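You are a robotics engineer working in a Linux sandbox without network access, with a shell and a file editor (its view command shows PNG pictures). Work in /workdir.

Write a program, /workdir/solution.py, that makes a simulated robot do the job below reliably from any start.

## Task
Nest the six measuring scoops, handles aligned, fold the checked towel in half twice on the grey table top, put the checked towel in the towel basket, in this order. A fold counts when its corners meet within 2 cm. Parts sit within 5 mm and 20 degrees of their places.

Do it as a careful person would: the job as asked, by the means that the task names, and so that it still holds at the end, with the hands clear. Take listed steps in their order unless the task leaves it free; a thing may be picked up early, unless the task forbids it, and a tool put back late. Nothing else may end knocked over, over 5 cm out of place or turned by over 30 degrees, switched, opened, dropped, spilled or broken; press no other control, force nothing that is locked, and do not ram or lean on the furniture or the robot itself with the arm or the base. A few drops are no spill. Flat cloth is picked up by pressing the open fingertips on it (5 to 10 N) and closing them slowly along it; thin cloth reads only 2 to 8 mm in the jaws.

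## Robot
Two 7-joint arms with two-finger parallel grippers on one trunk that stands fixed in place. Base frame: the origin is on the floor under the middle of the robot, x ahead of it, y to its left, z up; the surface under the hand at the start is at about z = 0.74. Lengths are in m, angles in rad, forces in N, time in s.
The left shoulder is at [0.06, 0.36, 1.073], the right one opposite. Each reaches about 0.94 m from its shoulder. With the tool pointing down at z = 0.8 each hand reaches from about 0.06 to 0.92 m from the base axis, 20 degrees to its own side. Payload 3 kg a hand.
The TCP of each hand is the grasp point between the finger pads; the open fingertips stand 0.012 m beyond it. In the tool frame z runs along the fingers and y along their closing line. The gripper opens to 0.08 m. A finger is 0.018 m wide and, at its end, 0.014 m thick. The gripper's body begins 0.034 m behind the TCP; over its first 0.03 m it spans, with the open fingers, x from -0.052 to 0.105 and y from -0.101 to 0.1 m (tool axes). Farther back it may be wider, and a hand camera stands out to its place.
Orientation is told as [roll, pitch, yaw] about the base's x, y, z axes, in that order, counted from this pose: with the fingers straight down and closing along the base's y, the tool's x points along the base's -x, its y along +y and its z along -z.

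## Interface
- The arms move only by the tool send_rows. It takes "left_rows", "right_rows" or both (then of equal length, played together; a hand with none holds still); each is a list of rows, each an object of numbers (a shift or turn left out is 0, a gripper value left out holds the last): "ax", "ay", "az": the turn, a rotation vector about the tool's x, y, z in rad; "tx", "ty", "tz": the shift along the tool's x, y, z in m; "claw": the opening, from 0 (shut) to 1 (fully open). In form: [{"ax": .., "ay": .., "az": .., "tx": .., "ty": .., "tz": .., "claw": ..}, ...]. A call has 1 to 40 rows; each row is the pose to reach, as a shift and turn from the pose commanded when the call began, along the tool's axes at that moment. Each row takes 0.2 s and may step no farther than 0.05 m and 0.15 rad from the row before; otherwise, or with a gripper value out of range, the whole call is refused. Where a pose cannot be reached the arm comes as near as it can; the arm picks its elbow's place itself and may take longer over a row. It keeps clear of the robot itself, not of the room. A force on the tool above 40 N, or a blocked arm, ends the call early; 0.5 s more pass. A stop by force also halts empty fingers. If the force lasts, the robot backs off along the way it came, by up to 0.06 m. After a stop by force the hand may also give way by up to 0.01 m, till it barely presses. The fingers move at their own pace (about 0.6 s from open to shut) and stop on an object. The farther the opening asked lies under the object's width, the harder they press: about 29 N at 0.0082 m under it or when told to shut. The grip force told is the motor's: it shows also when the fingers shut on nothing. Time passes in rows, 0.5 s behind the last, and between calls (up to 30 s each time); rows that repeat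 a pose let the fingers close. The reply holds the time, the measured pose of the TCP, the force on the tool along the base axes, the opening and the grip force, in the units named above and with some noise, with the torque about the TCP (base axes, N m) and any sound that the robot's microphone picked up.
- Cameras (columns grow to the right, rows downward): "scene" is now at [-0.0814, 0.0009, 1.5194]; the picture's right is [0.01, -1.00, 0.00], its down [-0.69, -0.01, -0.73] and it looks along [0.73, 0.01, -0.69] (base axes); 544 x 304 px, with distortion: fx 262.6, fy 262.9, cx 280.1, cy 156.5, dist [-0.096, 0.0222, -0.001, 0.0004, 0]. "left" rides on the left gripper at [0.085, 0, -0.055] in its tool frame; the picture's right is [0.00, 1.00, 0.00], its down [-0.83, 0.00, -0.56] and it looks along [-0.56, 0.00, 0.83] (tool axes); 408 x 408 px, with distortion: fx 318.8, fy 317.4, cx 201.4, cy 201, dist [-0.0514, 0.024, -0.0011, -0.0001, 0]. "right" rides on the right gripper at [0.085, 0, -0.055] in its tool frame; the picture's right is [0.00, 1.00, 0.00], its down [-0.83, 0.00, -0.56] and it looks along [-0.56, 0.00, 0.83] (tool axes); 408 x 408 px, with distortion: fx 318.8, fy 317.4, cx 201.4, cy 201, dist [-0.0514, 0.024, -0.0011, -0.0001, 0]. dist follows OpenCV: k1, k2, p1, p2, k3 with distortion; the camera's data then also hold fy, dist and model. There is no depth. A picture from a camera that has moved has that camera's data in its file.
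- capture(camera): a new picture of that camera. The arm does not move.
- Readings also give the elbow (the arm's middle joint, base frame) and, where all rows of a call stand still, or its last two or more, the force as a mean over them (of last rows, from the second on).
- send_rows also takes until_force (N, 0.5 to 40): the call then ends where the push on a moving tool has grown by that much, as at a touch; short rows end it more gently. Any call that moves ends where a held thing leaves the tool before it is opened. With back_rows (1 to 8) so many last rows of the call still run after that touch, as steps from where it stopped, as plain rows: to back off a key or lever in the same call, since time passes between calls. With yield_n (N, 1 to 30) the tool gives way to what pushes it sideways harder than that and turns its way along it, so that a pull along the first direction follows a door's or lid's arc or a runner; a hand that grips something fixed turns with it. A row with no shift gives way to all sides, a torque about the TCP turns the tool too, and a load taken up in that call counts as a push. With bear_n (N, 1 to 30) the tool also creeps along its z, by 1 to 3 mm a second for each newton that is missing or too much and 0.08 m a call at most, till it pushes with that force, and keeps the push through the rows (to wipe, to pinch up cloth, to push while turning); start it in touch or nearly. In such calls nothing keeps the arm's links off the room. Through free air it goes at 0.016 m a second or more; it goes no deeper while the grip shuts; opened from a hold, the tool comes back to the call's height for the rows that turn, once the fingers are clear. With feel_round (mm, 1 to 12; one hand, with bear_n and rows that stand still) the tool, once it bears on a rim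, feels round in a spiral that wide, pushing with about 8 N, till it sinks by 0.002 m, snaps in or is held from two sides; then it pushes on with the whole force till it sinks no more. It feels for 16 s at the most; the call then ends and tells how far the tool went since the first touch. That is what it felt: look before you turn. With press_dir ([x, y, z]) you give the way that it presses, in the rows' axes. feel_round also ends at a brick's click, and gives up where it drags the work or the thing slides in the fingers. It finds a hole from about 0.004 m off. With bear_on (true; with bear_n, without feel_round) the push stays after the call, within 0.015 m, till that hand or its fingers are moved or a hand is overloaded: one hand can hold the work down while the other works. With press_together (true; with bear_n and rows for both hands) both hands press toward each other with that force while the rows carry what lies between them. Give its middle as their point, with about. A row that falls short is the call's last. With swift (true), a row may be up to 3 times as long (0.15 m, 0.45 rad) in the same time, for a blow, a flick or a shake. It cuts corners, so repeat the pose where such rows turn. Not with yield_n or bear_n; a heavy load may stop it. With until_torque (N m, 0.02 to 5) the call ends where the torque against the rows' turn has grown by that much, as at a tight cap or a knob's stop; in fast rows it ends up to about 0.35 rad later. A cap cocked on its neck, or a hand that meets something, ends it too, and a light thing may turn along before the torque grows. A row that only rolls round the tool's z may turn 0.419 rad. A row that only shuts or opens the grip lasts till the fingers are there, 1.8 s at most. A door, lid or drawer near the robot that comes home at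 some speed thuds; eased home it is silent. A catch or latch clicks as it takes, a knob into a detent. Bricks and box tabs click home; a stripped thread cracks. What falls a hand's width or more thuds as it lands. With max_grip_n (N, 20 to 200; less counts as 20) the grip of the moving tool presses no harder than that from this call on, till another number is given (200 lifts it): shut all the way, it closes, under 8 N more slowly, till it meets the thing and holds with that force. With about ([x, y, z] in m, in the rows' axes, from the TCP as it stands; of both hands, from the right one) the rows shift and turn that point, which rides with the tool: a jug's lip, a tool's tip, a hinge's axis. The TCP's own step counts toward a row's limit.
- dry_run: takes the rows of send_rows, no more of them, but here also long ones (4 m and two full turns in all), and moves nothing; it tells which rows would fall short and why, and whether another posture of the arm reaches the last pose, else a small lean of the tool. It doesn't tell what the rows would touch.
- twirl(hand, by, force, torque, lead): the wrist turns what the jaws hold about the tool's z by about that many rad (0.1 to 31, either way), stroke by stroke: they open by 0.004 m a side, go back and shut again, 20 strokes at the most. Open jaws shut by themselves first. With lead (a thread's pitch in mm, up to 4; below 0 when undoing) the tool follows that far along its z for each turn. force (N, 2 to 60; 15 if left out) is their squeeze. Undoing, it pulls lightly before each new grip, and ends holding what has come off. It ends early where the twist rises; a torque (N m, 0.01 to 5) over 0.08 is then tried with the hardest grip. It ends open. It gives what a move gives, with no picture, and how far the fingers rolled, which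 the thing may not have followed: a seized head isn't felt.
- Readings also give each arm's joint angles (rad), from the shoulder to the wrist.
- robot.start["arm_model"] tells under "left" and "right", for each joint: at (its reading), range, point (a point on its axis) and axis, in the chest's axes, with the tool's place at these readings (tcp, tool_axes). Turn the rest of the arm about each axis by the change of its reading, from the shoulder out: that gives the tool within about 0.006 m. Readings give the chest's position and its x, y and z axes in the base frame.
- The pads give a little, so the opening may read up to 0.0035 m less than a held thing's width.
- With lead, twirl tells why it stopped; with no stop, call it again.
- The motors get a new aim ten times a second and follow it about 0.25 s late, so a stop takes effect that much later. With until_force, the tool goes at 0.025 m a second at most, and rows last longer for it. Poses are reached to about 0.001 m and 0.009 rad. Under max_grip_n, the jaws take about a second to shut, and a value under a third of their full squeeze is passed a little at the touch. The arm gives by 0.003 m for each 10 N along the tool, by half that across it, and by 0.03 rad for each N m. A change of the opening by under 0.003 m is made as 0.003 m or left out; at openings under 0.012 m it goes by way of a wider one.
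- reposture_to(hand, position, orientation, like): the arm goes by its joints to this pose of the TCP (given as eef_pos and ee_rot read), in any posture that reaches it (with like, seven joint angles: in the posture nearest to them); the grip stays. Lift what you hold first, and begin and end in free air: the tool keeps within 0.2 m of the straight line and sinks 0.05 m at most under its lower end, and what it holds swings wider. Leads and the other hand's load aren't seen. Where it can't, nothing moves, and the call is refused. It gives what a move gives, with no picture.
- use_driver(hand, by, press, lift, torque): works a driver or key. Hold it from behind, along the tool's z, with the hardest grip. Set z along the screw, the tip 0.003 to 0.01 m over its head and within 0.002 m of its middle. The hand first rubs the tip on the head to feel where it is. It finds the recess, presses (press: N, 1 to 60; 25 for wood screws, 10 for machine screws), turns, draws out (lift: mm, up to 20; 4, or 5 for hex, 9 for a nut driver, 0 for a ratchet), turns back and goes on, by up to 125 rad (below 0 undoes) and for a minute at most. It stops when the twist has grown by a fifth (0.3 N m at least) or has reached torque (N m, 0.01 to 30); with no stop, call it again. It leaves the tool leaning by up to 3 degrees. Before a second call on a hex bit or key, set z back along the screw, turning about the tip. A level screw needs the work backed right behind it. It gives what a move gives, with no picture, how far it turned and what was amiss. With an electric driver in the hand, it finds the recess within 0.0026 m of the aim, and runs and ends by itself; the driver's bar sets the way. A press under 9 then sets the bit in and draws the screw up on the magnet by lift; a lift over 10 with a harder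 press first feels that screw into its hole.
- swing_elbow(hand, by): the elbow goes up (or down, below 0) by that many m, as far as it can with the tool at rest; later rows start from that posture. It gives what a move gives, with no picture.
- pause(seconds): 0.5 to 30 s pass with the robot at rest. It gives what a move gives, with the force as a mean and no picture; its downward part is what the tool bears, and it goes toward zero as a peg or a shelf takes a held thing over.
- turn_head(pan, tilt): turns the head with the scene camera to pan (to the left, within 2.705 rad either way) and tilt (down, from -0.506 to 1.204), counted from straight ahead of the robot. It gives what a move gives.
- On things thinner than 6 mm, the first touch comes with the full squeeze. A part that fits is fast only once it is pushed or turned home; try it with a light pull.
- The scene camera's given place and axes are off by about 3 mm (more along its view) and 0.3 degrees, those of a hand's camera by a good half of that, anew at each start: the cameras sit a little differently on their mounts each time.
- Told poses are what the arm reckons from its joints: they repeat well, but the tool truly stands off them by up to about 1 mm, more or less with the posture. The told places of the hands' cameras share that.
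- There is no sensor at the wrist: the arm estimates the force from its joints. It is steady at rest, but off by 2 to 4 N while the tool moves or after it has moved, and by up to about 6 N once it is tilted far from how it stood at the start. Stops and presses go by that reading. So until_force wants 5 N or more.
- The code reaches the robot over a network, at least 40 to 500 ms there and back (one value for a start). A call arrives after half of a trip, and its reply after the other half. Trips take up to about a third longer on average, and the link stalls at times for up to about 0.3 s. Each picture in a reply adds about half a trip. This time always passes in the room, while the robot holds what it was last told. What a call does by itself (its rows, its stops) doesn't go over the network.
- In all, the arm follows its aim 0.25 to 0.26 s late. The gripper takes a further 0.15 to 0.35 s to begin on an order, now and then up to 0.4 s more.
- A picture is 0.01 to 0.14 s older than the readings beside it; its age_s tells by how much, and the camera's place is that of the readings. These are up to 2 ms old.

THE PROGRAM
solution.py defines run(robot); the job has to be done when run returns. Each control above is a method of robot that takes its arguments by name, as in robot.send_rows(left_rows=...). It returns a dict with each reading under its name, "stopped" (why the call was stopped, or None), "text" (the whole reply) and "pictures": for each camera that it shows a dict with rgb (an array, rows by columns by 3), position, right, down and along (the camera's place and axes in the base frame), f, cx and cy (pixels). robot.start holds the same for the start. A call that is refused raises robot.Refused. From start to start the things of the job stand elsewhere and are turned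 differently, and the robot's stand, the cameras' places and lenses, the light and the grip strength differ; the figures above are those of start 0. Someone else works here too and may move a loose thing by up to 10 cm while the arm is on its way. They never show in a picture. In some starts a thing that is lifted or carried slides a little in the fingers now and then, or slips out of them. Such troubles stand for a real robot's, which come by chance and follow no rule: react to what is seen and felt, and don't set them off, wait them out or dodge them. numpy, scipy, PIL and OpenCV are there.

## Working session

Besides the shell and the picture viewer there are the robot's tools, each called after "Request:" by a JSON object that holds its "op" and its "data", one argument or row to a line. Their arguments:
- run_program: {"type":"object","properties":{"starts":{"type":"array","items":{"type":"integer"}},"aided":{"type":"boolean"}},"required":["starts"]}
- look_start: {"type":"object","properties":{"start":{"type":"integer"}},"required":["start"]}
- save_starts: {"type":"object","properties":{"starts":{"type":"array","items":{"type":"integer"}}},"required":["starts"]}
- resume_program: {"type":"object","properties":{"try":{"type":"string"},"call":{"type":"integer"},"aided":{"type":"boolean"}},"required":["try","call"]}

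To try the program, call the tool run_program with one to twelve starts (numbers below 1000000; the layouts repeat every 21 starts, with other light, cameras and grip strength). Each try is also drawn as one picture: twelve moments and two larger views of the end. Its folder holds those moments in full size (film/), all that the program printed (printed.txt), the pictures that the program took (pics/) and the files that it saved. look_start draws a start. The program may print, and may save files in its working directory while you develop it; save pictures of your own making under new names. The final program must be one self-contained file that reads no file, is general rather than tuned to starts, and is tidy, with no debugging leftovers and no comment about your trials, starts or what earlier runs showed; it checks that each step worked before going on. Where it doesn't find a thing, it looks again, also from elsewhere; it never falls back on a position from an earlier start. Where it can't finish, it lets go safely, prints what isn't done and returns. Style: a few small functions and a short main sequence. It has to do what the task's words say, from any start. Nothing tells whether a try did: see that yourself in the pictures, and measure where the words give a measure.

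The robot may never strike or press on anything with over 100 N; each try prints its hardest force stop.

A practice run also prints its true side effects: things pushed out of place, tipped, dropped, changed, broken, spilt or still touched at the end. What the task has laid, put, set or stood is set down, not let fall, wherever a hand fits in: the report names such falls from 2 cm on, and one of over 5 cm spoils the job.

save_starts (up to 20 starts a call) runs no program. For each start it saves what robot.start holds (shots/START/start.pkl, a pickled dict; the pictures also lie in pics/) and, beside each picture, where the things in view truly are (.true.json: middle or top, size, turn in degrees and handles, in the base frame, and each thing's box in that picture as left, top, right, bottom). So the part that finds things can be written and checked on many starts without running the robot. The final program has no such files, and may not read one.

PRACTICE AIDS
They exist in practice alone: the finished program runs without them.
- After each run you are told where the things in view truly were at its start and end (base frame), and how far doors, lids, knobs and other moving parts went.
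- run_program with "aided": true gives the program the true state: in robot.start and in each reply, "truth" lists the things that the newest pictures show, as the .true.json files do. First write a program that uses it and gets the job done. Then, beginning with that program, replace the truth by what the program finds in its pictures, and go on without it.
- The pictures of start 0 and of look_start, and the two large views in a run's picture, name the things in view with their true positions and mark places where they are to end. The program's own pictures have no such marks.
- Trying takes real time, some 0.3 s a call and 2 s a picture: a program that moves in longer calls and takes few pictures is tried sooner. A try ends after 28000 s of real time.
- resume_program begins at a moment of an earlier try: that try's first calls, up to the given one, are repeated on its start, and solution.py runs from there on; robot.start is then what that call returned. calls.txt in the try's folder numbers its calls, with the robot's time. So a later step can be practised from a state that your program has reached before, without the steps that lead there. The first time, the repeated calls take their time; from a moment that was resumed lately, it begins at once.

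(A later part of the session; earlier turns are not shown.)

View /workdir/dev/scenes_a.png

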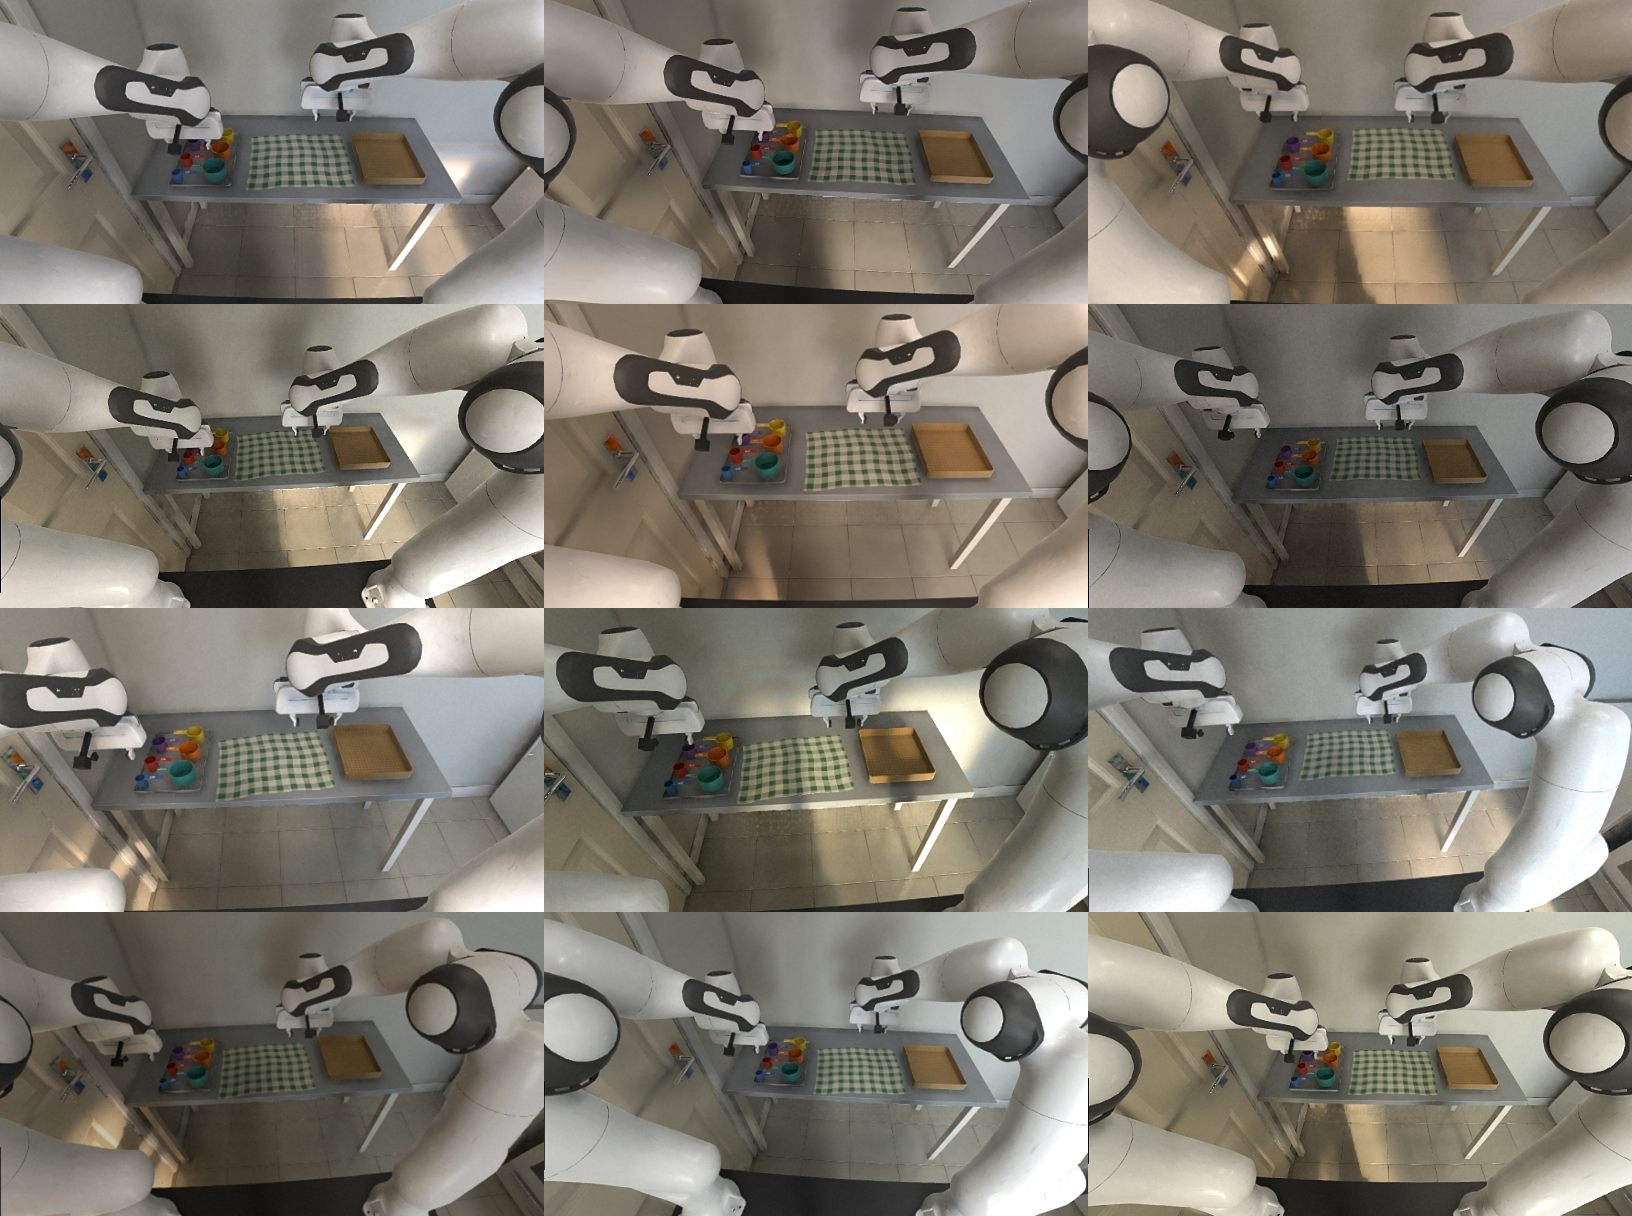

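```bash
cd /workdir; python3 -c "
import pickle,numpy as np,cv2
ims=[pickle.load(open(f'shots/{s}/start.pkl','rb'))['pictures']['left']['rgb'] for s in range(12)]
M=np.vstack([np.hstack(ims[i:i+4]) for i in range(0,12,4)])
cv2.imwrite(f'dev/left_a.png',M[:,:,::-1])
ims=[pickle.load(open(f'shots/{s}/start.pkl','rb'))['pictures']['right']['rgb'] for s in range(12)]
M=np.vstack([np.hstack(ims[i:i+4]) for i in range(0,12,4)])
cv2.imwrite(f'dev/right_a.png',M[:,:,::-1])
"
```

```text
(no output)
```

View /workdir/dev/left_a.png

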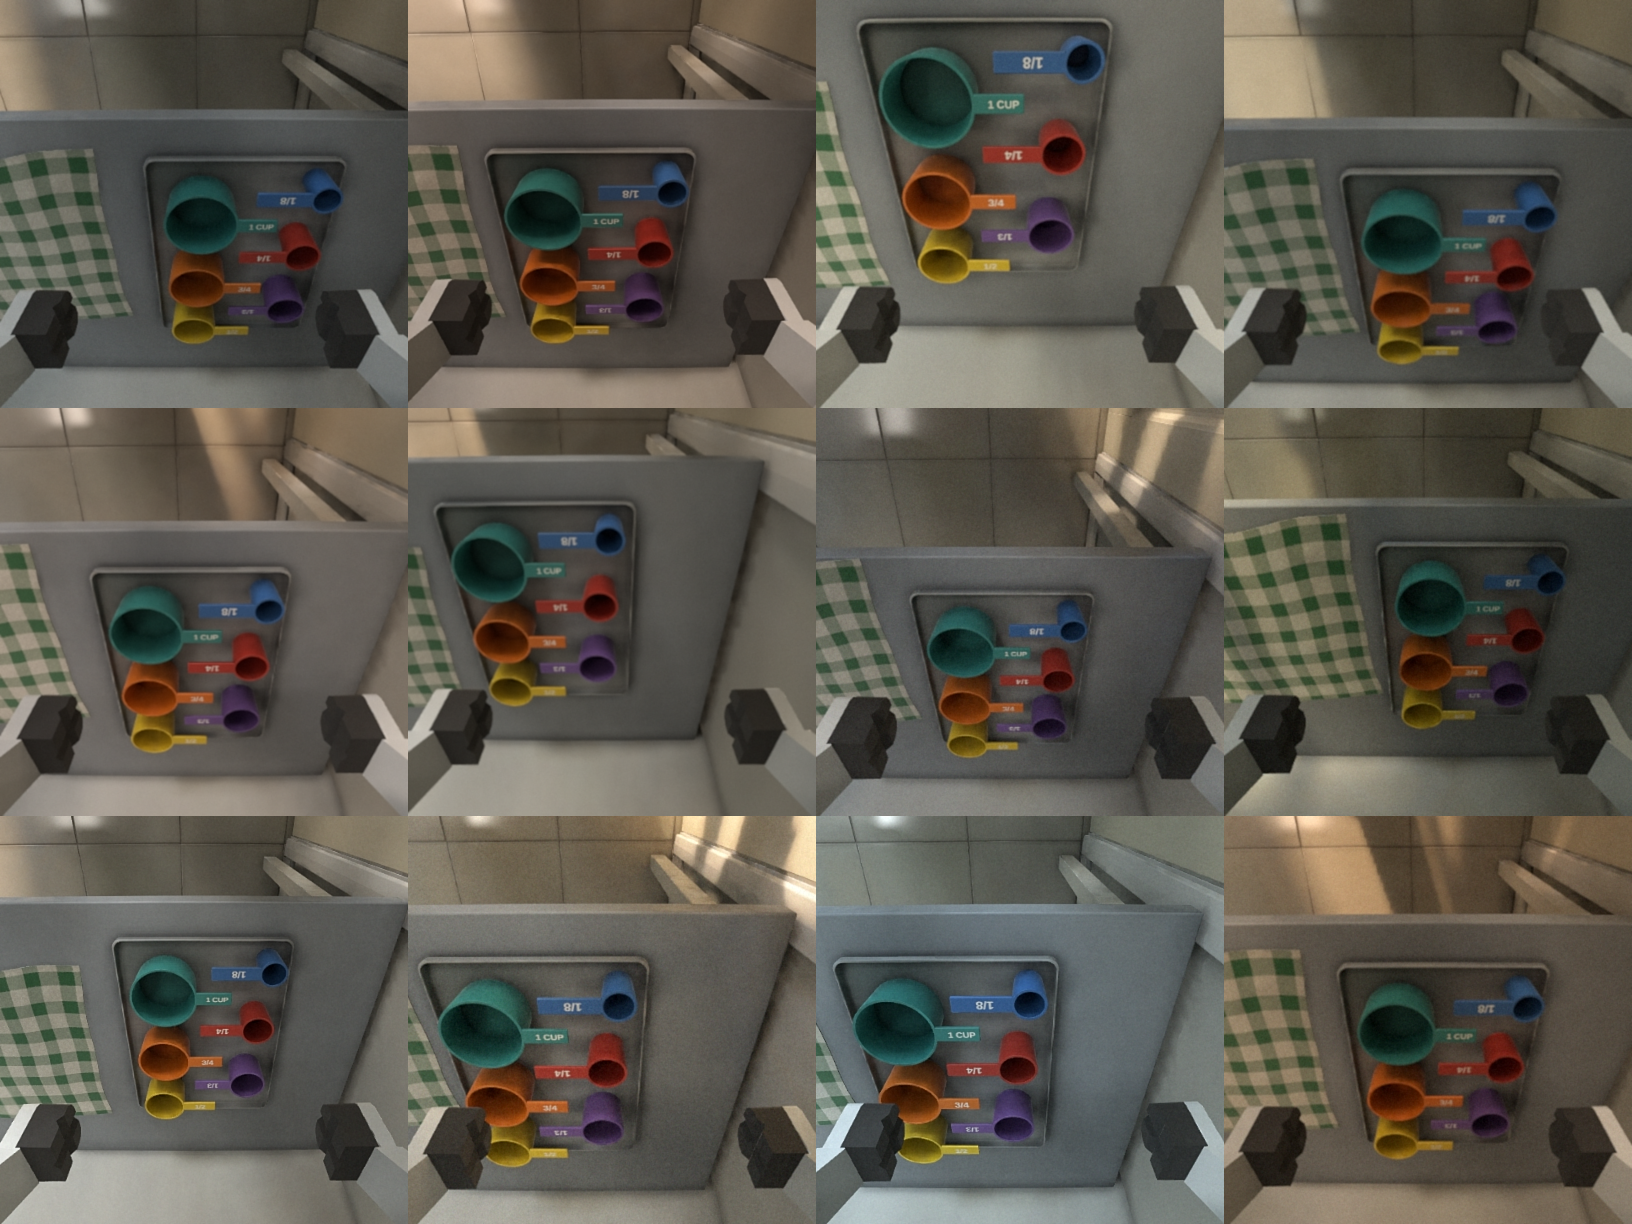

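View /workdir/dev/right_a.png

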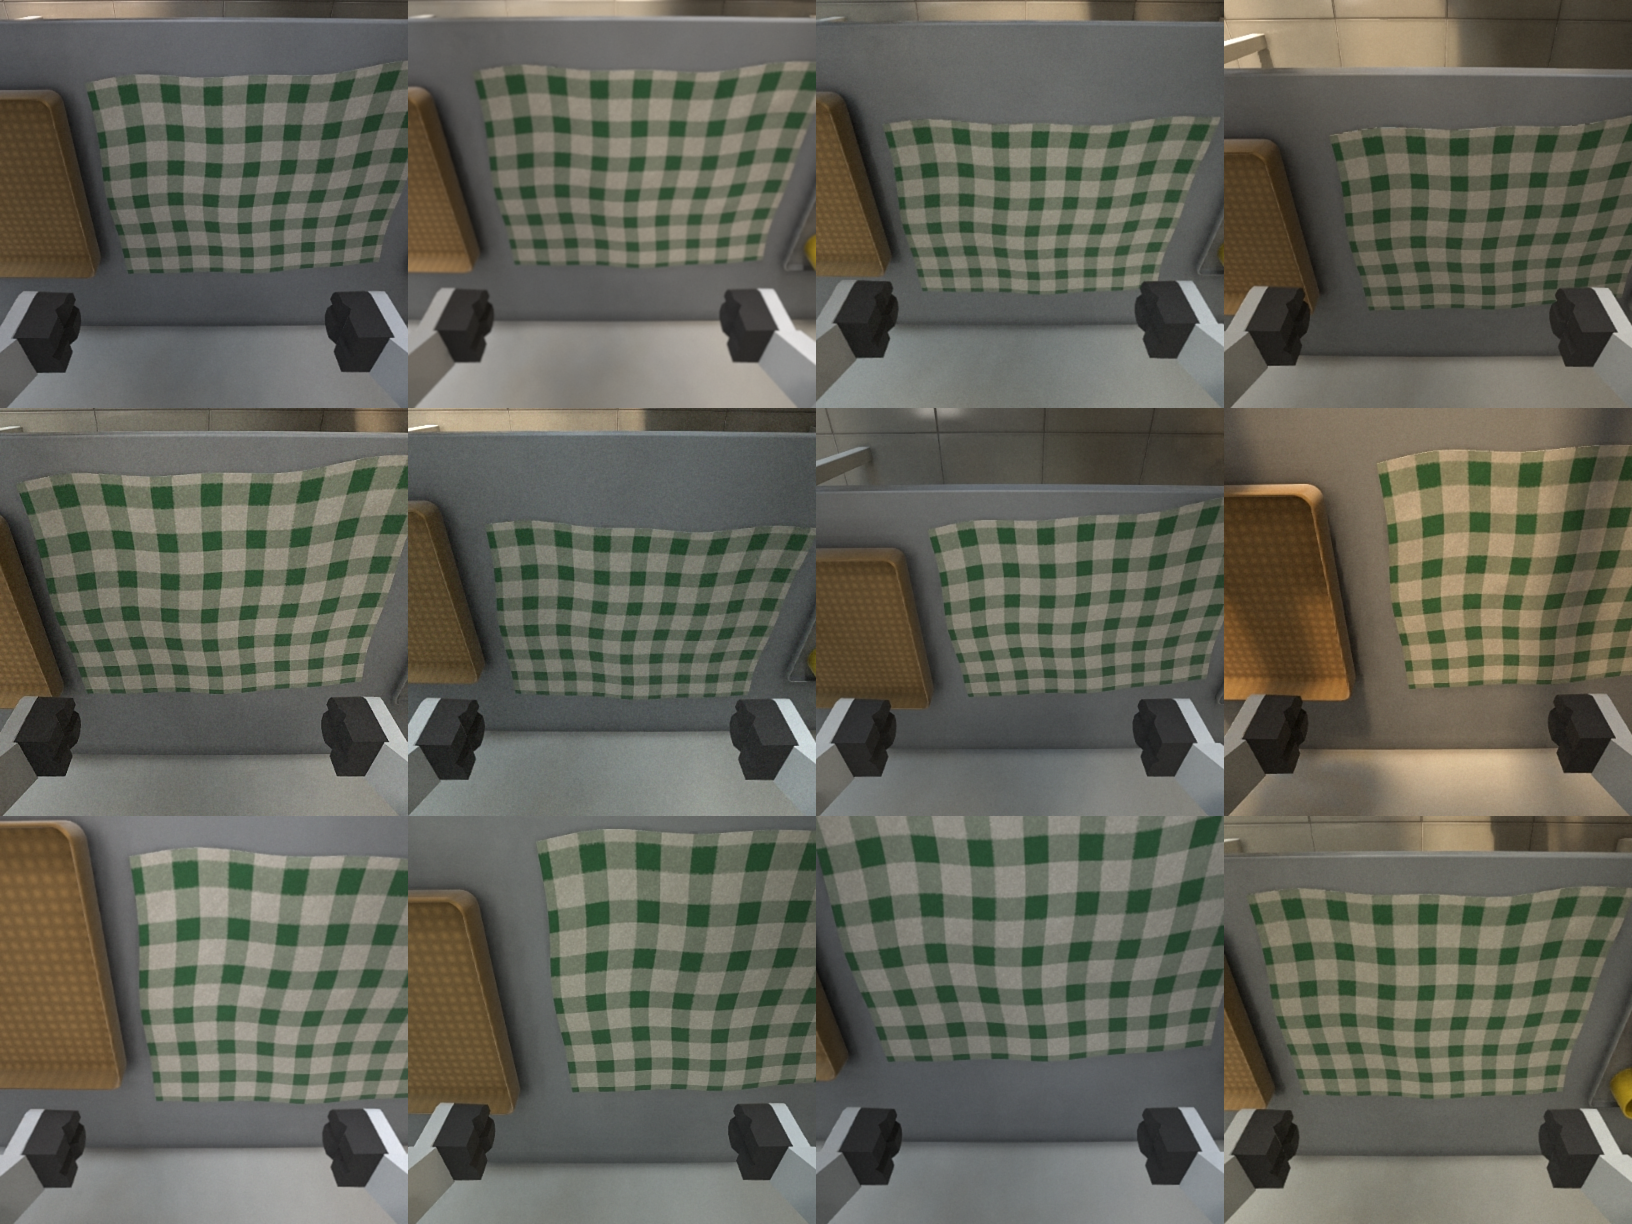

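```bash
cd /workdir; cat > dev/lib0.py <<'E'
import pickle, time
import cv2
import numpy as np
from scipy.spatial.transform import Rotation as Rot, Slerp

DOWN = np.diag([-1.0, 1.0, -1.0])
np.set_printoptions(precision=4, suppress=True, linewidth=160)

def rpy(roll=0, pitch=0, yaw=0):
    return Rot.from_euler('xyz', [roll, pitch, yaw]).as_matrix() @ DOWN

class Bot:
    def __init__(self, robot):
        self.robot = robot
        self.last = robot.start
        self.n = 0
        self.log = []
    def call(self, name, **kw):
        r = getattr(self.robot, name)(**kw)
        if 'left_eef_pos' in r:
            self.last = r
        if r.get('stopped'):
            print('STOP', name, r['stopped'])
        return r
    def pose(self, h):
        return np.array(self.last[h + '_eef_pos']), rpy(*self.last[h + '_ee_rot'])
    def info(self, h, tag=''):
        r = self.last
        print(tag, 't=%.1f' % r['clock'], h, r[h + '_eef_pos'], r[h + '_ee_rot'], 'F', r[h + '_force'], 'w', r[h + '_grip_width'], r[h + '_gripper_force'], 'elb', r[h + '_elbow'], 'q', r[h + '_joint angles'])
    def rows(self, h, poses):
        p0, R0 = self.pose(h)
        out = []
        for p, R, claw in poses:
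            t = R0.T @ (np.asarray(p) - p0)
            a = Rot.from_matrix(R0.T @ R).as_rotvec()
            row = dict(zip(('tx', 'ty', 'tz', 'ax', 'ay', 'az'), map(float, [*t, *a])))
            if claw is not None:
                row['claw'] = float(claw)
            out.append(row)
        return out
    def play(self, paths, **kw):
        n = max(len(v) for v in paths.values())
        paths = {h: v + [v[-1]] * (n - len(v)) for h, v in paths.items()}
        r = None
        for i in range(0, n, 40):
            r = self.call('send_rows', **{h + '_rows': self.rows(h, v[i:i + 40]) for h, v in paths.items()}, **kw)
            if r['stopped']:
                break
        return r
    def line(self, a, b, n, claw=None):
        s = Slerp([0, 1], Rot.from_matrix([a[1], b[1]]))
        return [(np.asarray(a[0]) + (np.asarray(b[0]) - a[0]) * (i / n), s(i / n).as_matrix(), claw) for i in range(1, n + 1)]
    def steps(self, a, b, step):
        return int(max(1, np.ceil(np.linalg.norm(np.asarray(b[0]) - a[0]) / step), np.ceil(Rot.from_matrix(a[1].T @ b[1]).magnitude() / 0.13)))
    def go(self, step=0.04, claw=None, opts={}, **goals):
        # goals: hand=[(p,R),...]
        goals = {h: (g if isinstance(g, list) else [g]) for h, g in goals.items()}
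        cur = {h: self.pose(h) for h in goals}
        paths = {h: [] for h in goals}
        for k in range(max(len(g) for g in goals.values())):
            nxt = {h: g[min(k, len(g) - 1)] for h, g in goals.items()}
            n = max(self.steps(cur[h], nxt[h], step) for h in goals)
            for h in goals:
                paths[h] += self.line(cur[h], nxt[h], n, claw)
            cur = nxt
        return self.play(paths, **opts)
    def grip(self, hands, claw, n=1, **kw):
        return self.call('send_rows', **{h + '_rows': [{'claw': float(c)} for c in (np.linspace(self.last[h + '_grip_width'] / 0.08, claw, n + 1)[1:].clip(0, 1))] for h in hands}, **kw)
    def look(self, cam, tag=''):
        r = self.call('capture', camera=cam)
        pic = r['pictures'][cam]
        self.n += 1
        with open('v%02d_%s_%s.pkl' % (self.n, cam, tag), 'wb') as f:
            pickle.dump({k: v for k, v in r.items()}, f)
        return pic
    def truth(self, name):
        for t in self.last.get('truth', []):
            if t['name'].startswith(name):
                return t
E
cat > dev/e1.py <<'E'
def run(robot):
    b = Bot(robot)
    print([k for k in robot.start])
    T = {t['name']: t for t in robot.start['truth']}
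    tray = np.array(T['draining tray']['centre'])
    r = b.go(left=([tray[0]-0.1, tray[1], 0.98], rpy()))
    print(r['text']); print(list(r['pictures']))
    b.look('left', 'top')
    for yaw in (1.57, 0, -1.57):
        b.go(left=([0.66, tray[1]-0.02, 0.92], rpy(yaw=yaw)))
        b.info('left')
        if yaw: b.look('left', 'yaw')
    b.go(left=([0.835, tray[1]-0.0, 0.88], rpy(yaw=-1.57)))
    b.info('left'); b.look('left', 'far')
    b.go(left=([0.70, tray[1]-0.0, 0.9], rpy(yaw=0)))
    b.go(left=([0.785, tray[1]+0.02, 0.88], rpy(yaw=1.57)))
    b.info('left'); b.look('left', 'far')
    b.look('scene')
    b.go(left=([0.50, tray[1], 0.85], rpy(pitch=-0.6)))
    b.info('left'); b.look('left', 'side')
    r = robot.dry_run(left_rows=b.rows('left', [([0.94, 0.1, 0.76], rpy(), None)]))
    print(r['text'])
E
cat dev/lib0.py dev/e1.py > solution.py
```

```text
(no output)
```

Request:
{"op": "run_program", "data": {
  "starts": [2],
  "aided": true
}}

```text
start 2: the program ran to its end; ended at 26 s after 16 calls; force stops 0; side effects: none; picture: runs/004_start2/film.png
truly, at the start (base frame, m): orange measuring scoop middle [0.735, 0.231, 0.769], turned 90.0 degrees; yellow measuring scoop middle [0.835, 0.226, 0.769], turned 90.0 degrees; purple measuring scoop middle [0.785, 0.308, 0.769], turned -90.0 degrees; red measuring scoop middle [0.677, 0.312, 0.769], turned -90.0 degrees; blue measuring scoop middle [0.589, 0.323, 0.768], turned -90.0 degrees; checked towel middle [0.782, -0.121, 0.741], its own corners [[0.616, 0.095, 0.741], [0.626, -0.328, 0.741], [0.942, -0.331, 0.741], [0.932, 0.092, 0.742]], 100% lying open; grey table top top [0.78, -0.11, 0.74], turned -90.0 degrees; towel basket top [0.723, -0.49, 0.744], turned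 -90.0 degrees; teal measuring scoop middle [0.625, 0.235, 0.769], turned 90.0 degrees; draining tray middle [0.723, 0.265, 0.747], turned -90.0 degrees; door lever middle [0.389, 0.572, 1.021], turned to -0.0 degrees (shut 0.0, open 40.0)
truly, at the end (base frame, m): orange measuring scoop middle [0.735, 0.231, 0.769], turned 90.0 degrees; yellow measuring scoop middle [0.835, 0.226, 0.769], turned 90.0 degrees; purple measuring scoop middle [0.785, 0.308, 0.769], turned -90.0 degrees; red measuring scoop middle [0.677, 0.312, 0.769], turned -90.0 degrees; blue measuring scoop middle [0.589, 0.323, 0.768], turned -90.0 degrees; checked towel middle [0.782, -0.121, 0.741], its own corners [[0.616, 0.095, 0.741], [0.626, -0.328, 0.741], [0.942, -0.331, 0.741], [0.932, 0.092, 0.742]], 100% lying open; grey table top top [0.78, -0.11, 0.74], turned -90.0 degrees; towel basket top [0.723, -0.49, 0.744], turned -90.0 degrees; teal measuring scoop middle [0.625, 0.235, 0.769], turned 90.0 degrees; draining tray middle [0.723, 0.265, 0.747], turned -90.0 degrees
truly, parts that move: door lever turns from 0 (shut) to 40 (open) degrees: -0 at the start, -0 to -0 on the way, -0 at the end
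['stopped', 'text', 'clock', 'left_eef_pos', 'left_ee_rot', 'left_force', 'left_torque', 'left_grip_width', 'left_gripper_force', 'left_joint angles', 'left_elbow', 'right_eef_pos', 'right_ee_rot', 'right_force', 'right_torque', 'right_grip_width', 'right_gripper_force', 'right_joint angles', 'right_elbow', 'chest position', 'chest axes', 'head pan, tilt', 'truth', 'pictures', 'arm_model']
clock: 1.0
left_eef_pos: [0.6233, 0.2656, 0.9806]
left_ee_rot: [0.002, 0.0, 0.0]
left_force: [0.1, -0.1, 0.7]
left_torque: [-0.07, 0.12, -0.12]
left_grip_width: 0.08
left_gripper_force: 0.0
left_joint angles: [0.108, 0.173, 0.061, 2.093, -0.014, 0.876, 0.176]
left_elbow: [0.1939, 0.341, 1.37]
right_eef_pos: [0.5661, -0.1588, 1.0675]
right_ee_rot: [0.002, -0.002, -0.002]
right_force: [-0.2, -0.1, -1.3]
right_torque: [0.11, -0.07, 0.07]
right_grip_width: 0.08
right_gripper_force: 0.1
right_joint angles: [0.309, -0.005, 0.068, 2.086, 0.002, 1.059, 0.38]
right_elbow: [0.1349, -0.33, 1.389]
left joints allow a turn about the tool's z of: [3.84, -1.92]
chest position: [-0.0002, 0.0001, 1.0729]
chest axes: [[1.0, 0.0, 0.0002], [0.0, 1.0, 0.0], [-0.0002, 0.0, 1.0]]
head pan, tilt: [0.012, 0.759]
[]
 t=4.7 left [0.6597, 0.2447, 0.9198] [-0.003, 0.0, 1.571] F [-0.2, -0.5, 0.7] w 0.08 0.1 elb [0.246, 0.3131, 1.338] q [0.295, 0.372, -0.11, 1.981, 0.054, 0.787, 1.726]
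 t=8.4 left [0.6597, 0.2451, 0.9196] [-0.002, 0.004, -0.002] F [0.7, 0.6, 1.2] w 0.08 0.0 elb [0.2511, 0.3361, 1.3368] q [0.075, 0.375, 0.12, 1.976, -0.058, 0.798, 0.225]
 t=11.7 left [0.6601, 0.2451, 0.9205] [0.0, 0.003, -1.571] F [1.2, -0.2, -0.2] w 0.08 0.0 elb [0.255, 0.3591, 1.3352] q [-0.143, 0.394, 0.353, 1.972, -0.188, 0.808, -1.257]
 t=13.9 left [0.8352, 0.2647, 0.8795] [-0.002, 0.0, -1.569] F [0.2, -0.2, -0.1] w 0.08 0.1 elb [0.3708, 0.347, 1.1711] q [-0.03, 1.019, 0.269, 1.002, -0.25, 1.152, -1.349]
 t=21.1 left [0.7851, 0.285, 0.8799] [-0.004, -0.003, 1.571] F [1.2, -0.2, 1.1] w 0.08 0.1 elb [0.334, 0.2989, 1.2388] q [0.291, 0.789, -0.246, 1.414, 0.208, 0.962, 1.567]
 t=25.1 left [0.4999, 0.2665, 0.8514] [-0.005, -0.597, -0.002] F [2.8, 0.3, 0.2] w 0.08 0.0 elb [0.187, 0.2001, 1.328] q [1.265, 0.522, -1.087, 2.798, -0.482, -0.572, 0.866]
left hand would fall short: row 1 (row 1: the arm is stretched; short by 0.096 m and 0.105 rad; no clear posture reaches the last pose from here)
```

```bash
cd /workdir; ls -R runs | tail -60
```

```text
pics

runs/002_start1/pics:
000_left.json
000_left.png
000_right.json
000_right.png
000_scene.json
000_scene.png

runs/004_start2:
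calls.txt
film
film.png
pics
printed.txt
solution.py
v01_left_top.pkl
v02_left_yaw.pkl
v03_left_yaw.pkl
v04_left_far.pkl
v05_left_far.pkl
v06_scene_.pkl
v07_left_side.pkl

runs/004_start2/film:
00_0s.png
01_0s.png
02_8s.png
03_8s.png
04_14s.png
05_14s.png
06_21s.png
07_21s.png
08_22s.png
09_22s.png
10_26s.png
11_26s.png

runs/004_start2/pics:
000_left.json
000_left.png
000_right.json
000_right.png
000_scene.json
000_scene.png
002_left.json
002_left.png
004_left.json
004_left.png
008_left.json
008_left.png
011_left.json
011_left.png
015_left.json
015_left.png
016_scene.json
016_scene.png
018_left.json
018_left.png
```

```bash
cd /workdir; cat > dev/mont.py <<'E'
import sys,cv2,numpy as np,glob
# usage: mont.py out cols scale files...
out,cols,sc=sys.argv[1],int(sys.argv[2]),float(sys.argv[3])
fs=sys.argv[4:]
ims=[]
for f in fs:
    im=cv2.imread(f); im=cv2.resize(im,None,fx=sc,fy=sc,interpolation=cv2.INTER_CUBIC if sc>1 else cv2.INTER_AREA)
    cv2.putText(im,f.split('/')[-1][:-4],(3,12),0,0.4,(0,255,255),1)
    ims.append(im)
H=max(i.shape[0] for i in ims);W=max(i.shape[1] for i in ims)
ims=[cv2.copyMakeBorder(i,0,H-i.shape[0],0,W-i.shape[1],0) for i in ims]
while len(ims)%cols: ims.append(np.zeros_like(ims[0]))
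cv2.imwrite(out,np.vstack([np.hstack(ims[i:i+cols]) for i in range(0,len(ims),cols)]))
E
python3 dev/mont.py dev/m.png 3 1.2 runs/004_start2/pics/0{02,04,08,11,15,18}_left.png; cat runs/004_start2/calls.txt | cut -c1-200 | head -30
```

```text
1 1.0 s send_rows
2 1.2 s capture
3 4.7 s send_rows
4 5.0 s capture
5 8.4 s send_rows
6 11.7 s send_rows
7 11.9 s capture
8 13.9 s send_rows
9 14.2 s capture
10 17.6 s send_rows
11 21.1 s send_rows
12 21.3 s capture
13 21.6 s capture
14 25.1 s send_rows
15 25.4 s capture
16 25.8 s dry_run
```

View /workdir/dev/m.png

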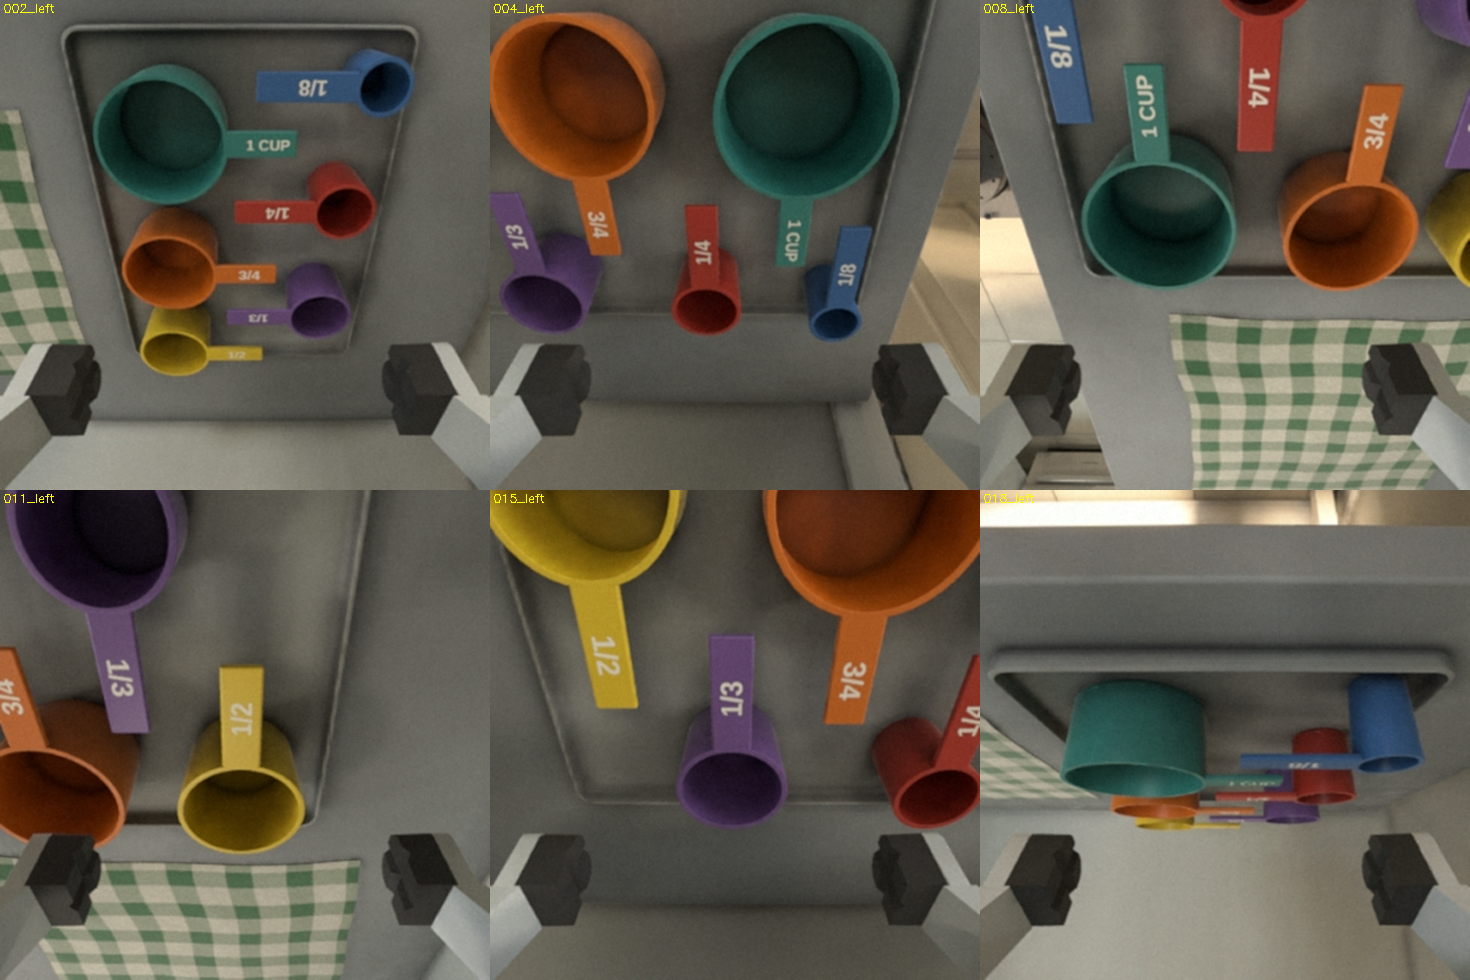

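View /workdir/runs/004_start2/film.png

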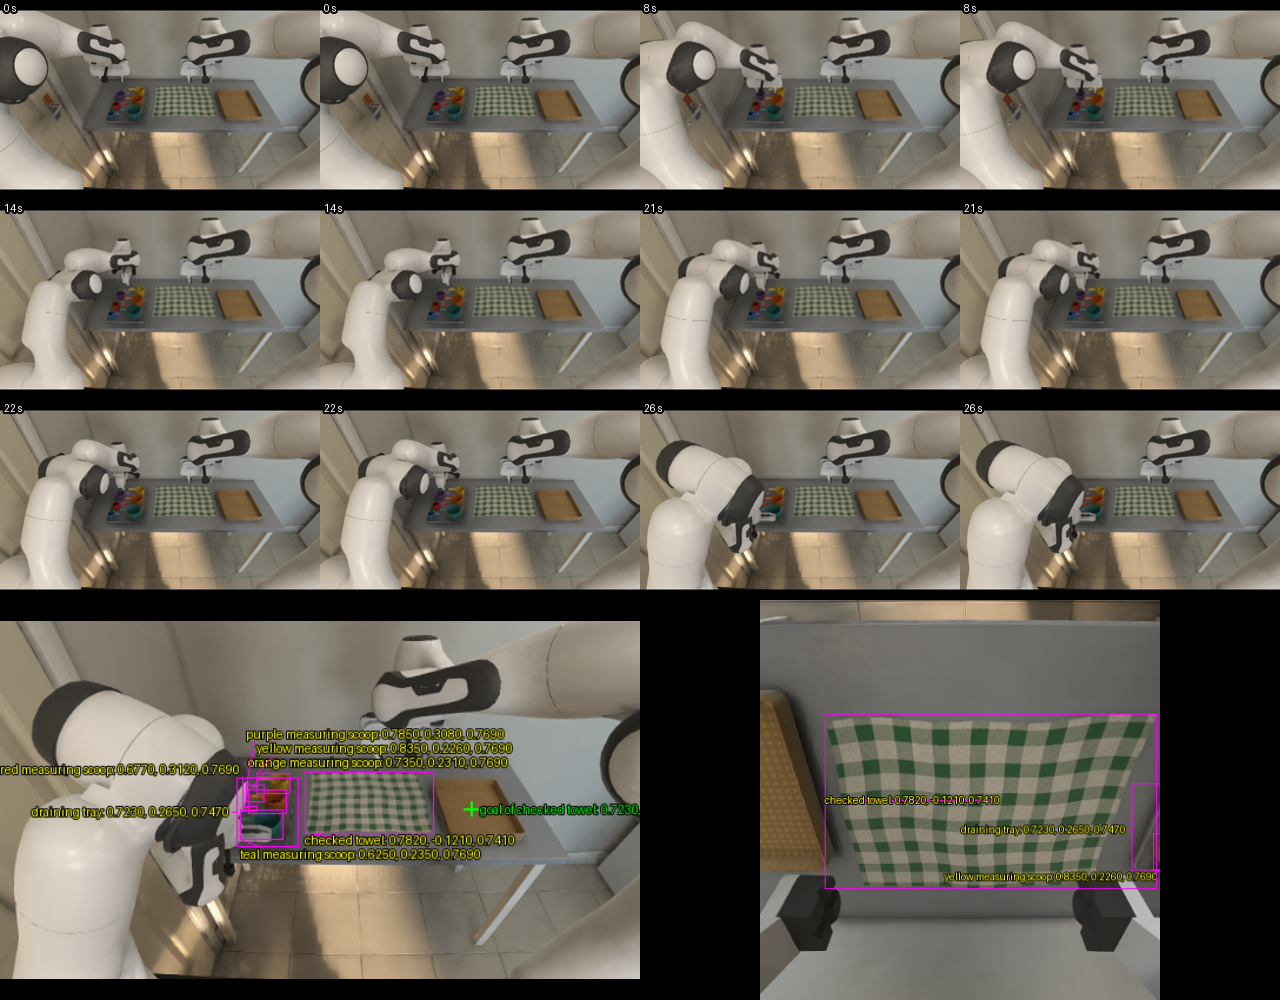

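```bash
cd /workdir; cat > dev/cam.py <<'E'
import numpy as np, cv2, pickle, json
def project(pic, P):
    d = np.asarray(P, float) - pic['position']
    z = d @ pic['along']
    zz = np.maximum(z, 1e-3)
    x, y = d @ pic['right'] / zz, d @ pic['down'] / zz
    k1, k2, p1, p2, k3 = pic['dist']
    r2 = x * x + y * y
    s = 1 + r2 * (k1 + r2 * (k2 + r2 * k3))
    u = pic['cx'] + pic['f'] * (x * s + 2 * p1 * x * y + p2 * (r2 + 2 * x * x))
    v = pic['cy'] + pic['fy'] * (y * s + p1 * (r2 + 2 * y * y) + 2 * p2 * x * y)
    bad = (z < 1e-2) | (r2 > 2.5)
    return np.stack([np.where(bad, -1e3, u), np.where(bad, -1e3, v)], -1)
def ortho(pic, x0, x1, y0, y1, z, res, img=None):
    # image: up = +x, left = +y
    xs = np.arange(x1, x0, -res); ys = np.arange(y1, y0, -res)
    X, Y = np.meshgrid(xs, ys, indexing='ij')
    uv = project(pic, np.stack([X, Y, np.full_like(X, z)], -1)).astype(np.float32)
    return cv2.remap(pic['rgb'] if img is None else img, uv[..., 0], uv[..., 1], cv2.INTER_LINEAR)
def load(f):
    r = pickle.load(open(f, 'rb'))
    return r, list(r['pictures'].values())[0]
def loadpng(f):
    p = json.load(open(f[:-4] + '.json'))
    p = {k: (np.array(v) if isinstance(v, list) else v) for k, v in p.items()}
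    p['rgb'] = cv2.imread(f)[:, :, ::-1].copy()
    return p
E
cd dev; python3 -c "
from cam import *
import glob
ims=[]
for f in sorted(glob.glob('../runs/004_start2/v0[1235]*.pkl')):
    r,p=load(f)
    im=ortho(p,0.56,0.88,0.15,0.38,0.7935,0.0005)
    for k in range(0,640,40): im[k,:10]=255
    ims.append(im)
cv2.imwrite('m.png',np.hstack(ims)[:,:,::-1])
"
```

```text
(no output)
```

View /workdir/dev/m.png

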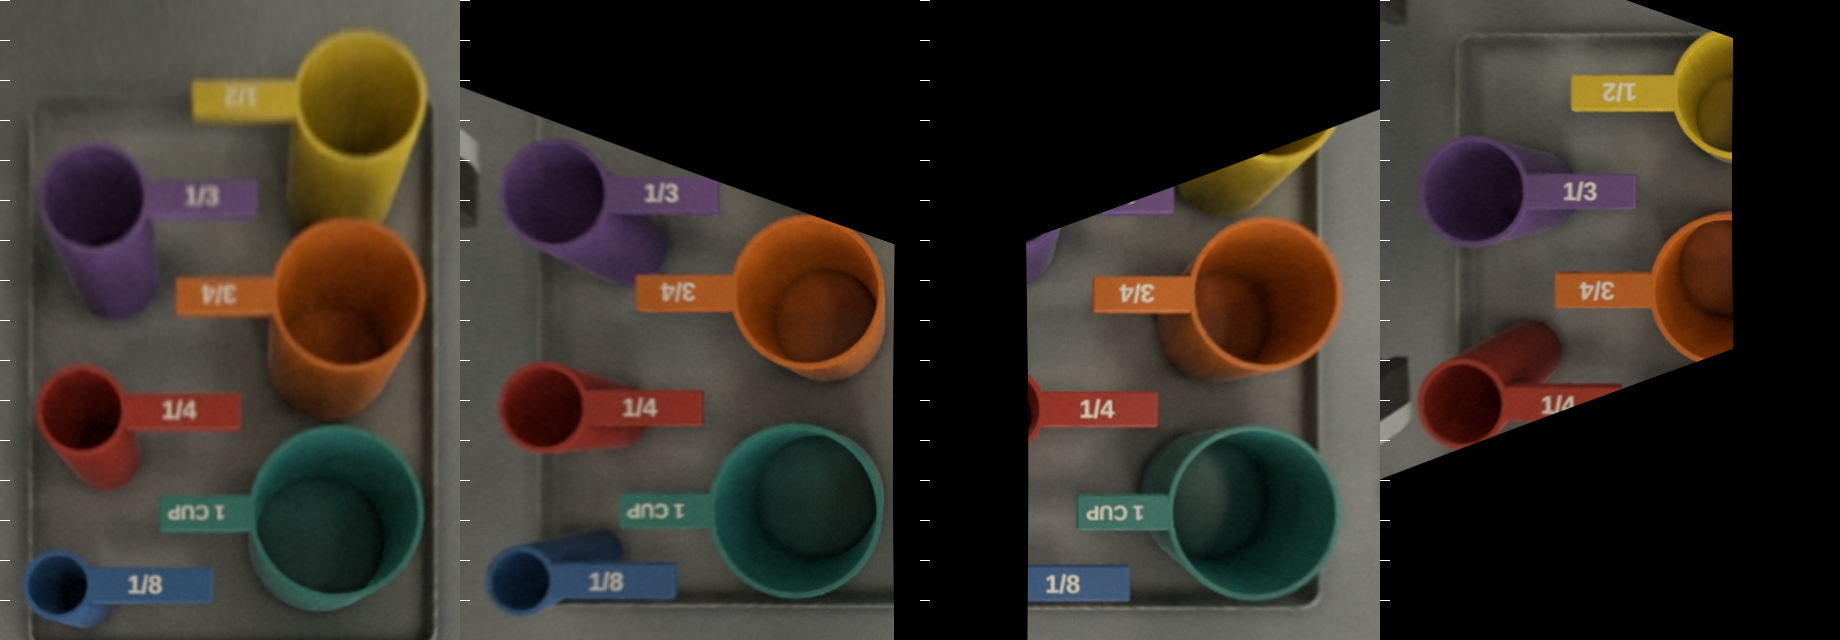

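```bash
cd /workdir; cat > dev/e2.py <<'E'
def tw(b):
    t=b.truth('checked')
    if t: print('   towel', t['own_corners'], t['top_z'], t['lies_open'], {k:v for k,v in t.items() if k not in ('own_corners','top_z','lies_open','name','box','corners','centre')})
def run(robot):
    b = Bot(robot)
    c = np.array(b.truth('checked')['own_corners'])
    p = c[0] + [0.025, -0.035, 0]
    b.go(left=([p[0], p[1], 0.80], rpy()), right=([p[0], p[1]-0.22, 0.80], rpy(roll=0.45)@Rot.from_rotvec([0,0,-1.57]).as_matrix()), claw=0.5)
    b.info('right')
    b.go(left=([p[0], p[1], 0.762], rpy()))
    b.info('left')
    b.look('left'); 
    r = b.call('send_rows', left_rows=[{}]*8, bear_n=7)
    print(r['text'])
    b.look('right')
    r = b.grip(['left'], 0.0, n=10, bear_n=7)
    print(r['text'])
    b.look('left'); b.look('right'); tw(b)
    b.go(left=([p[0], p[1], 0.79], rpy()), step=0.01)
    b.info('left')
    b.look('left'); b.look('right'); tw(b)
    b.go(left=([p[0]+0.05, p[1], 0.85], rpy()), step=0.02)
    b.info('left')
    b.look('left'); b.look('right'); tw(b)
    b.go(left=([p[0], p[1], 0.76], rpy()), step=0.02)
    b.grip(['left'], 0.5, n=3)
    b.go(left=([p[0], p[1], 0.85], rpy()), step=0.02)
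    b.look('left'); b.look('right'); tw(b)
E
cat dev/lib0.py dev/e2.py > solution.py
```

```text
(no output)
```

Request:
{"op": "run_program", "data": {
  "starts": [0],
  "aided": true
}}

```text
start 0: the program ran to its end; ended at 20 s after 19 calls; force stops 0; side effects: none; picture: runs/005_start0/film.png
truly, at the start (base frame, m): orange measuring scoop middle [0.735, 0.281, 0.769], turned 90.0 degrees; yellow measuring scoop middle [0.835, 0.276, 0.769], turned 90.0 degrees; purple measuring scoop middle [0.785, 0.358, 0.769], turned -90.0 degrees; red measuring scoop middle [0.677, 0.362, 0.769], turned -90.0 degrees; blue measuring scoop middle [0.589, 0.373, 0.768], turned -90.0 degrees; checked towel middle [0.725, -0.074, 0.741], its own corners [[0.55, 0.135, 0.741], [0.577, -0.287, 0.741], [0.893, -0.277, 0.741], [0.866, 0.145, 0.742]], 100% lying open; grey table top top [0.78, -0.06, 0.74], turned -90.0 degrees; towel basket top [0.723, -0.44, 0.744], turned -90.0 degrees; teal measuring scoop middle [0.625, 0.285, 0.769], turned 90.0 degrees; door lever middle [0.389, 0.622, 1.021], turned to -0.0 degrees (shut 0.0, open 40.0); draining tray middle [0.723, 0.315, 0.747], turned -90.0 degrees
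truly, at the end (base frame, m): orange measuring scoop middle [0.735, 0.281, 0.769], turned 90.0 degrees; yellow measuring scoop middle [0.835, 0.276, 0.769], turned 90.0 degrees; purple measuring scoop middle [0.785, 0.358, 0.769], turned -90.0 degrees; red measuring scoop middle [0.677, 0.362, 0.769], turned -90.0 degrees; blue measuring scoop middle [0.589, 0.373, 0.768], turned -90.0 degrees; checked towel middle [0.72, -0.053, 0.742], its own corners [[0.555, 0.146, 0.741], [0.555, -0.241, 0.741], [0.87, -0.269, 0.741], [0.867, 0.154, 0.742]], 98% lying open; grey table top top [0.78, -0.06, 0.74], turned -90.0 degrees; towel basket top [0.723, -0.44, 0.744], turned -90.0 degrees; teal measuring scoop middle [0.625, 0.285, 0.769], turned 90.0 degrees; draining tray middle [0.723, 0.315, 0.747], turned -90.0 degrees; towel basket middle [0.723, -0.44, 0.76], turned -90.0 degrees
truly, parts that move: door lever turns from 0 (shut) to 40 (open) degrees: -0 at the start, -0 to -0 on the way, -0 at the end
 0.0, 0.0]
left_force: [-1.3, 0.7, 6.2]
left_mean force: [-1.27, 0.78, 3.04]
left_torque: [-0.05, -0.03, 0.09]
left_grip_width: 0.04
left_gripper_force: 0.5
left_joint angles: [0.312, 0.649, 0.14, 2.068, -0.201, 0.435, 0.606]
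left_elbow: [0.2999, 0.27, 1.275]
right_eef_pos: [0.5752, -0.1198, 0.8001]
right_ee_rot: [0.0, -0.448, 1.569]
right_force: [-0.1, -0.9, 2.5]
right_mean force: [-0.23, -0.75, 2.64]
right_torque: [-0.12, -0.03, -0.05]
right_grip_width: 0.04
right_gripper_force: 0.0
right_joint angles: [-0.066, 0.56, 0.463, 2.203, 0.593, 0.337, -1.806]
right_elbow: [0.292, -0.3392, 1.301]
left joints allow a turn about the tool's z of: [4.887, -2.269]
chest position: [-0.0001, 0.0001, 1.073]
chest axes: [[1.0, 0.0, 0.0001], [0.0, 1.0, 0.0], [-0.0001, 0.0, 1.0]]
head pan, tilt: [0.01, 0.756]
clock: 11.5
left_eef_pos: [0.5754, 0.0995, 0.7538]
left_ee_rot: [-0.002, -0.004, 0.002]
left_force: [-1.1, 1.8, 6.7]
left_mean force: [-0.48, 1.29, 6.81]
left_torque: [-0.08, -0.09, -0.06]
left_grip_width: 0.0025
left_gripper_force: 29.0
left_joint angles: [0.316, 0.649, 0.136, 2.072, -0.201, 0.429, 0.611]
left_elbow: [0.2999, 0.27, 1.275]
right_eef_pos: [0.5752, -0.1198, 0.8001]
right_ee_rot: [0.0, -0.448, 1.569]
right_force: [-0.2, -0.8, 2.6]
right_mean force: [-0.17, -0.79, 2.57]
right_torque: [-0.14, -0.03, -0.05]
right_grip_width: 0.04
right_gripper_force: 0.0
right_joint angles: [-0.066, 0.56, 0.463, 2.203, 0.593, 0.337, -1.806]
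right_elbow: [0.292, -0.3392, 1.301]
left joints allow a turn about the tool's z of: [4.887, -2.269]
chest position: [-0.0001, 0.0001, 1.073]
chest axes: [[1.0, 0.0, 0.0001], [0.0, 1.0, 0.0], [-0.0001, 0.0, 1.0]]
head pan, tilt: [0.01, 0.756]
   towel [[0.552, 0.114, 0.741], [0.566, -0.272, 0.741], [0.882, -0.272, 0.741], [0.861, 0.151, 0.742]] 0.756 0.99 {}
 t=13.1 left [0.5738, 0.1002, 0.7863] [-0.002, 0.005, 0.002] F [0.6, 1.8, 0.1] w 0.0025 28.8 elb [0.285, 0.2781, 1.295] q [0.297, 0.571, 0.161, 2.096, -0.178, 0.49, 0.59]
   towel [[0.549, 0.109, 0.76], [0.565, -0.271, 0.741], [0.882, -0.27, 0.741], [0.854, 0.152, 0.742]] 0.788 0.98 {}
 t=14.8 left [0.6251, 0.0999, 0.8502] [0.007, -0.003, 0.002] F [-0.5, 1.2, 0.1] w 0.0025 28.4 elb [0.278, 0.286, 1.3038] q [0.267, 0.532, 0.171, 1.941, -0.152, 0.682, 0.536]
   towel [[0.6, 0.109, 0.824], [0.555, -0.238, 0.741], [0.87, -0.269, 0.741], [0.854, 0.152, 0.742]] 0.852 0.9 {}
   towel [[0.555, 0.146, 0.741], [0.555, -0.241, 0.741], [0.87, -0.269, 0.741], [0.867, 0.154, 0.742]] 0.758 0.98 {}
```

```bash
cd /workdir; d=$(ls -d runs/* | tail -1); python3 dev/mont.py dev/m.png 4 1 $(ls $d/pics/*.png | grep -v /000_)
```

```text
(no output)
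```

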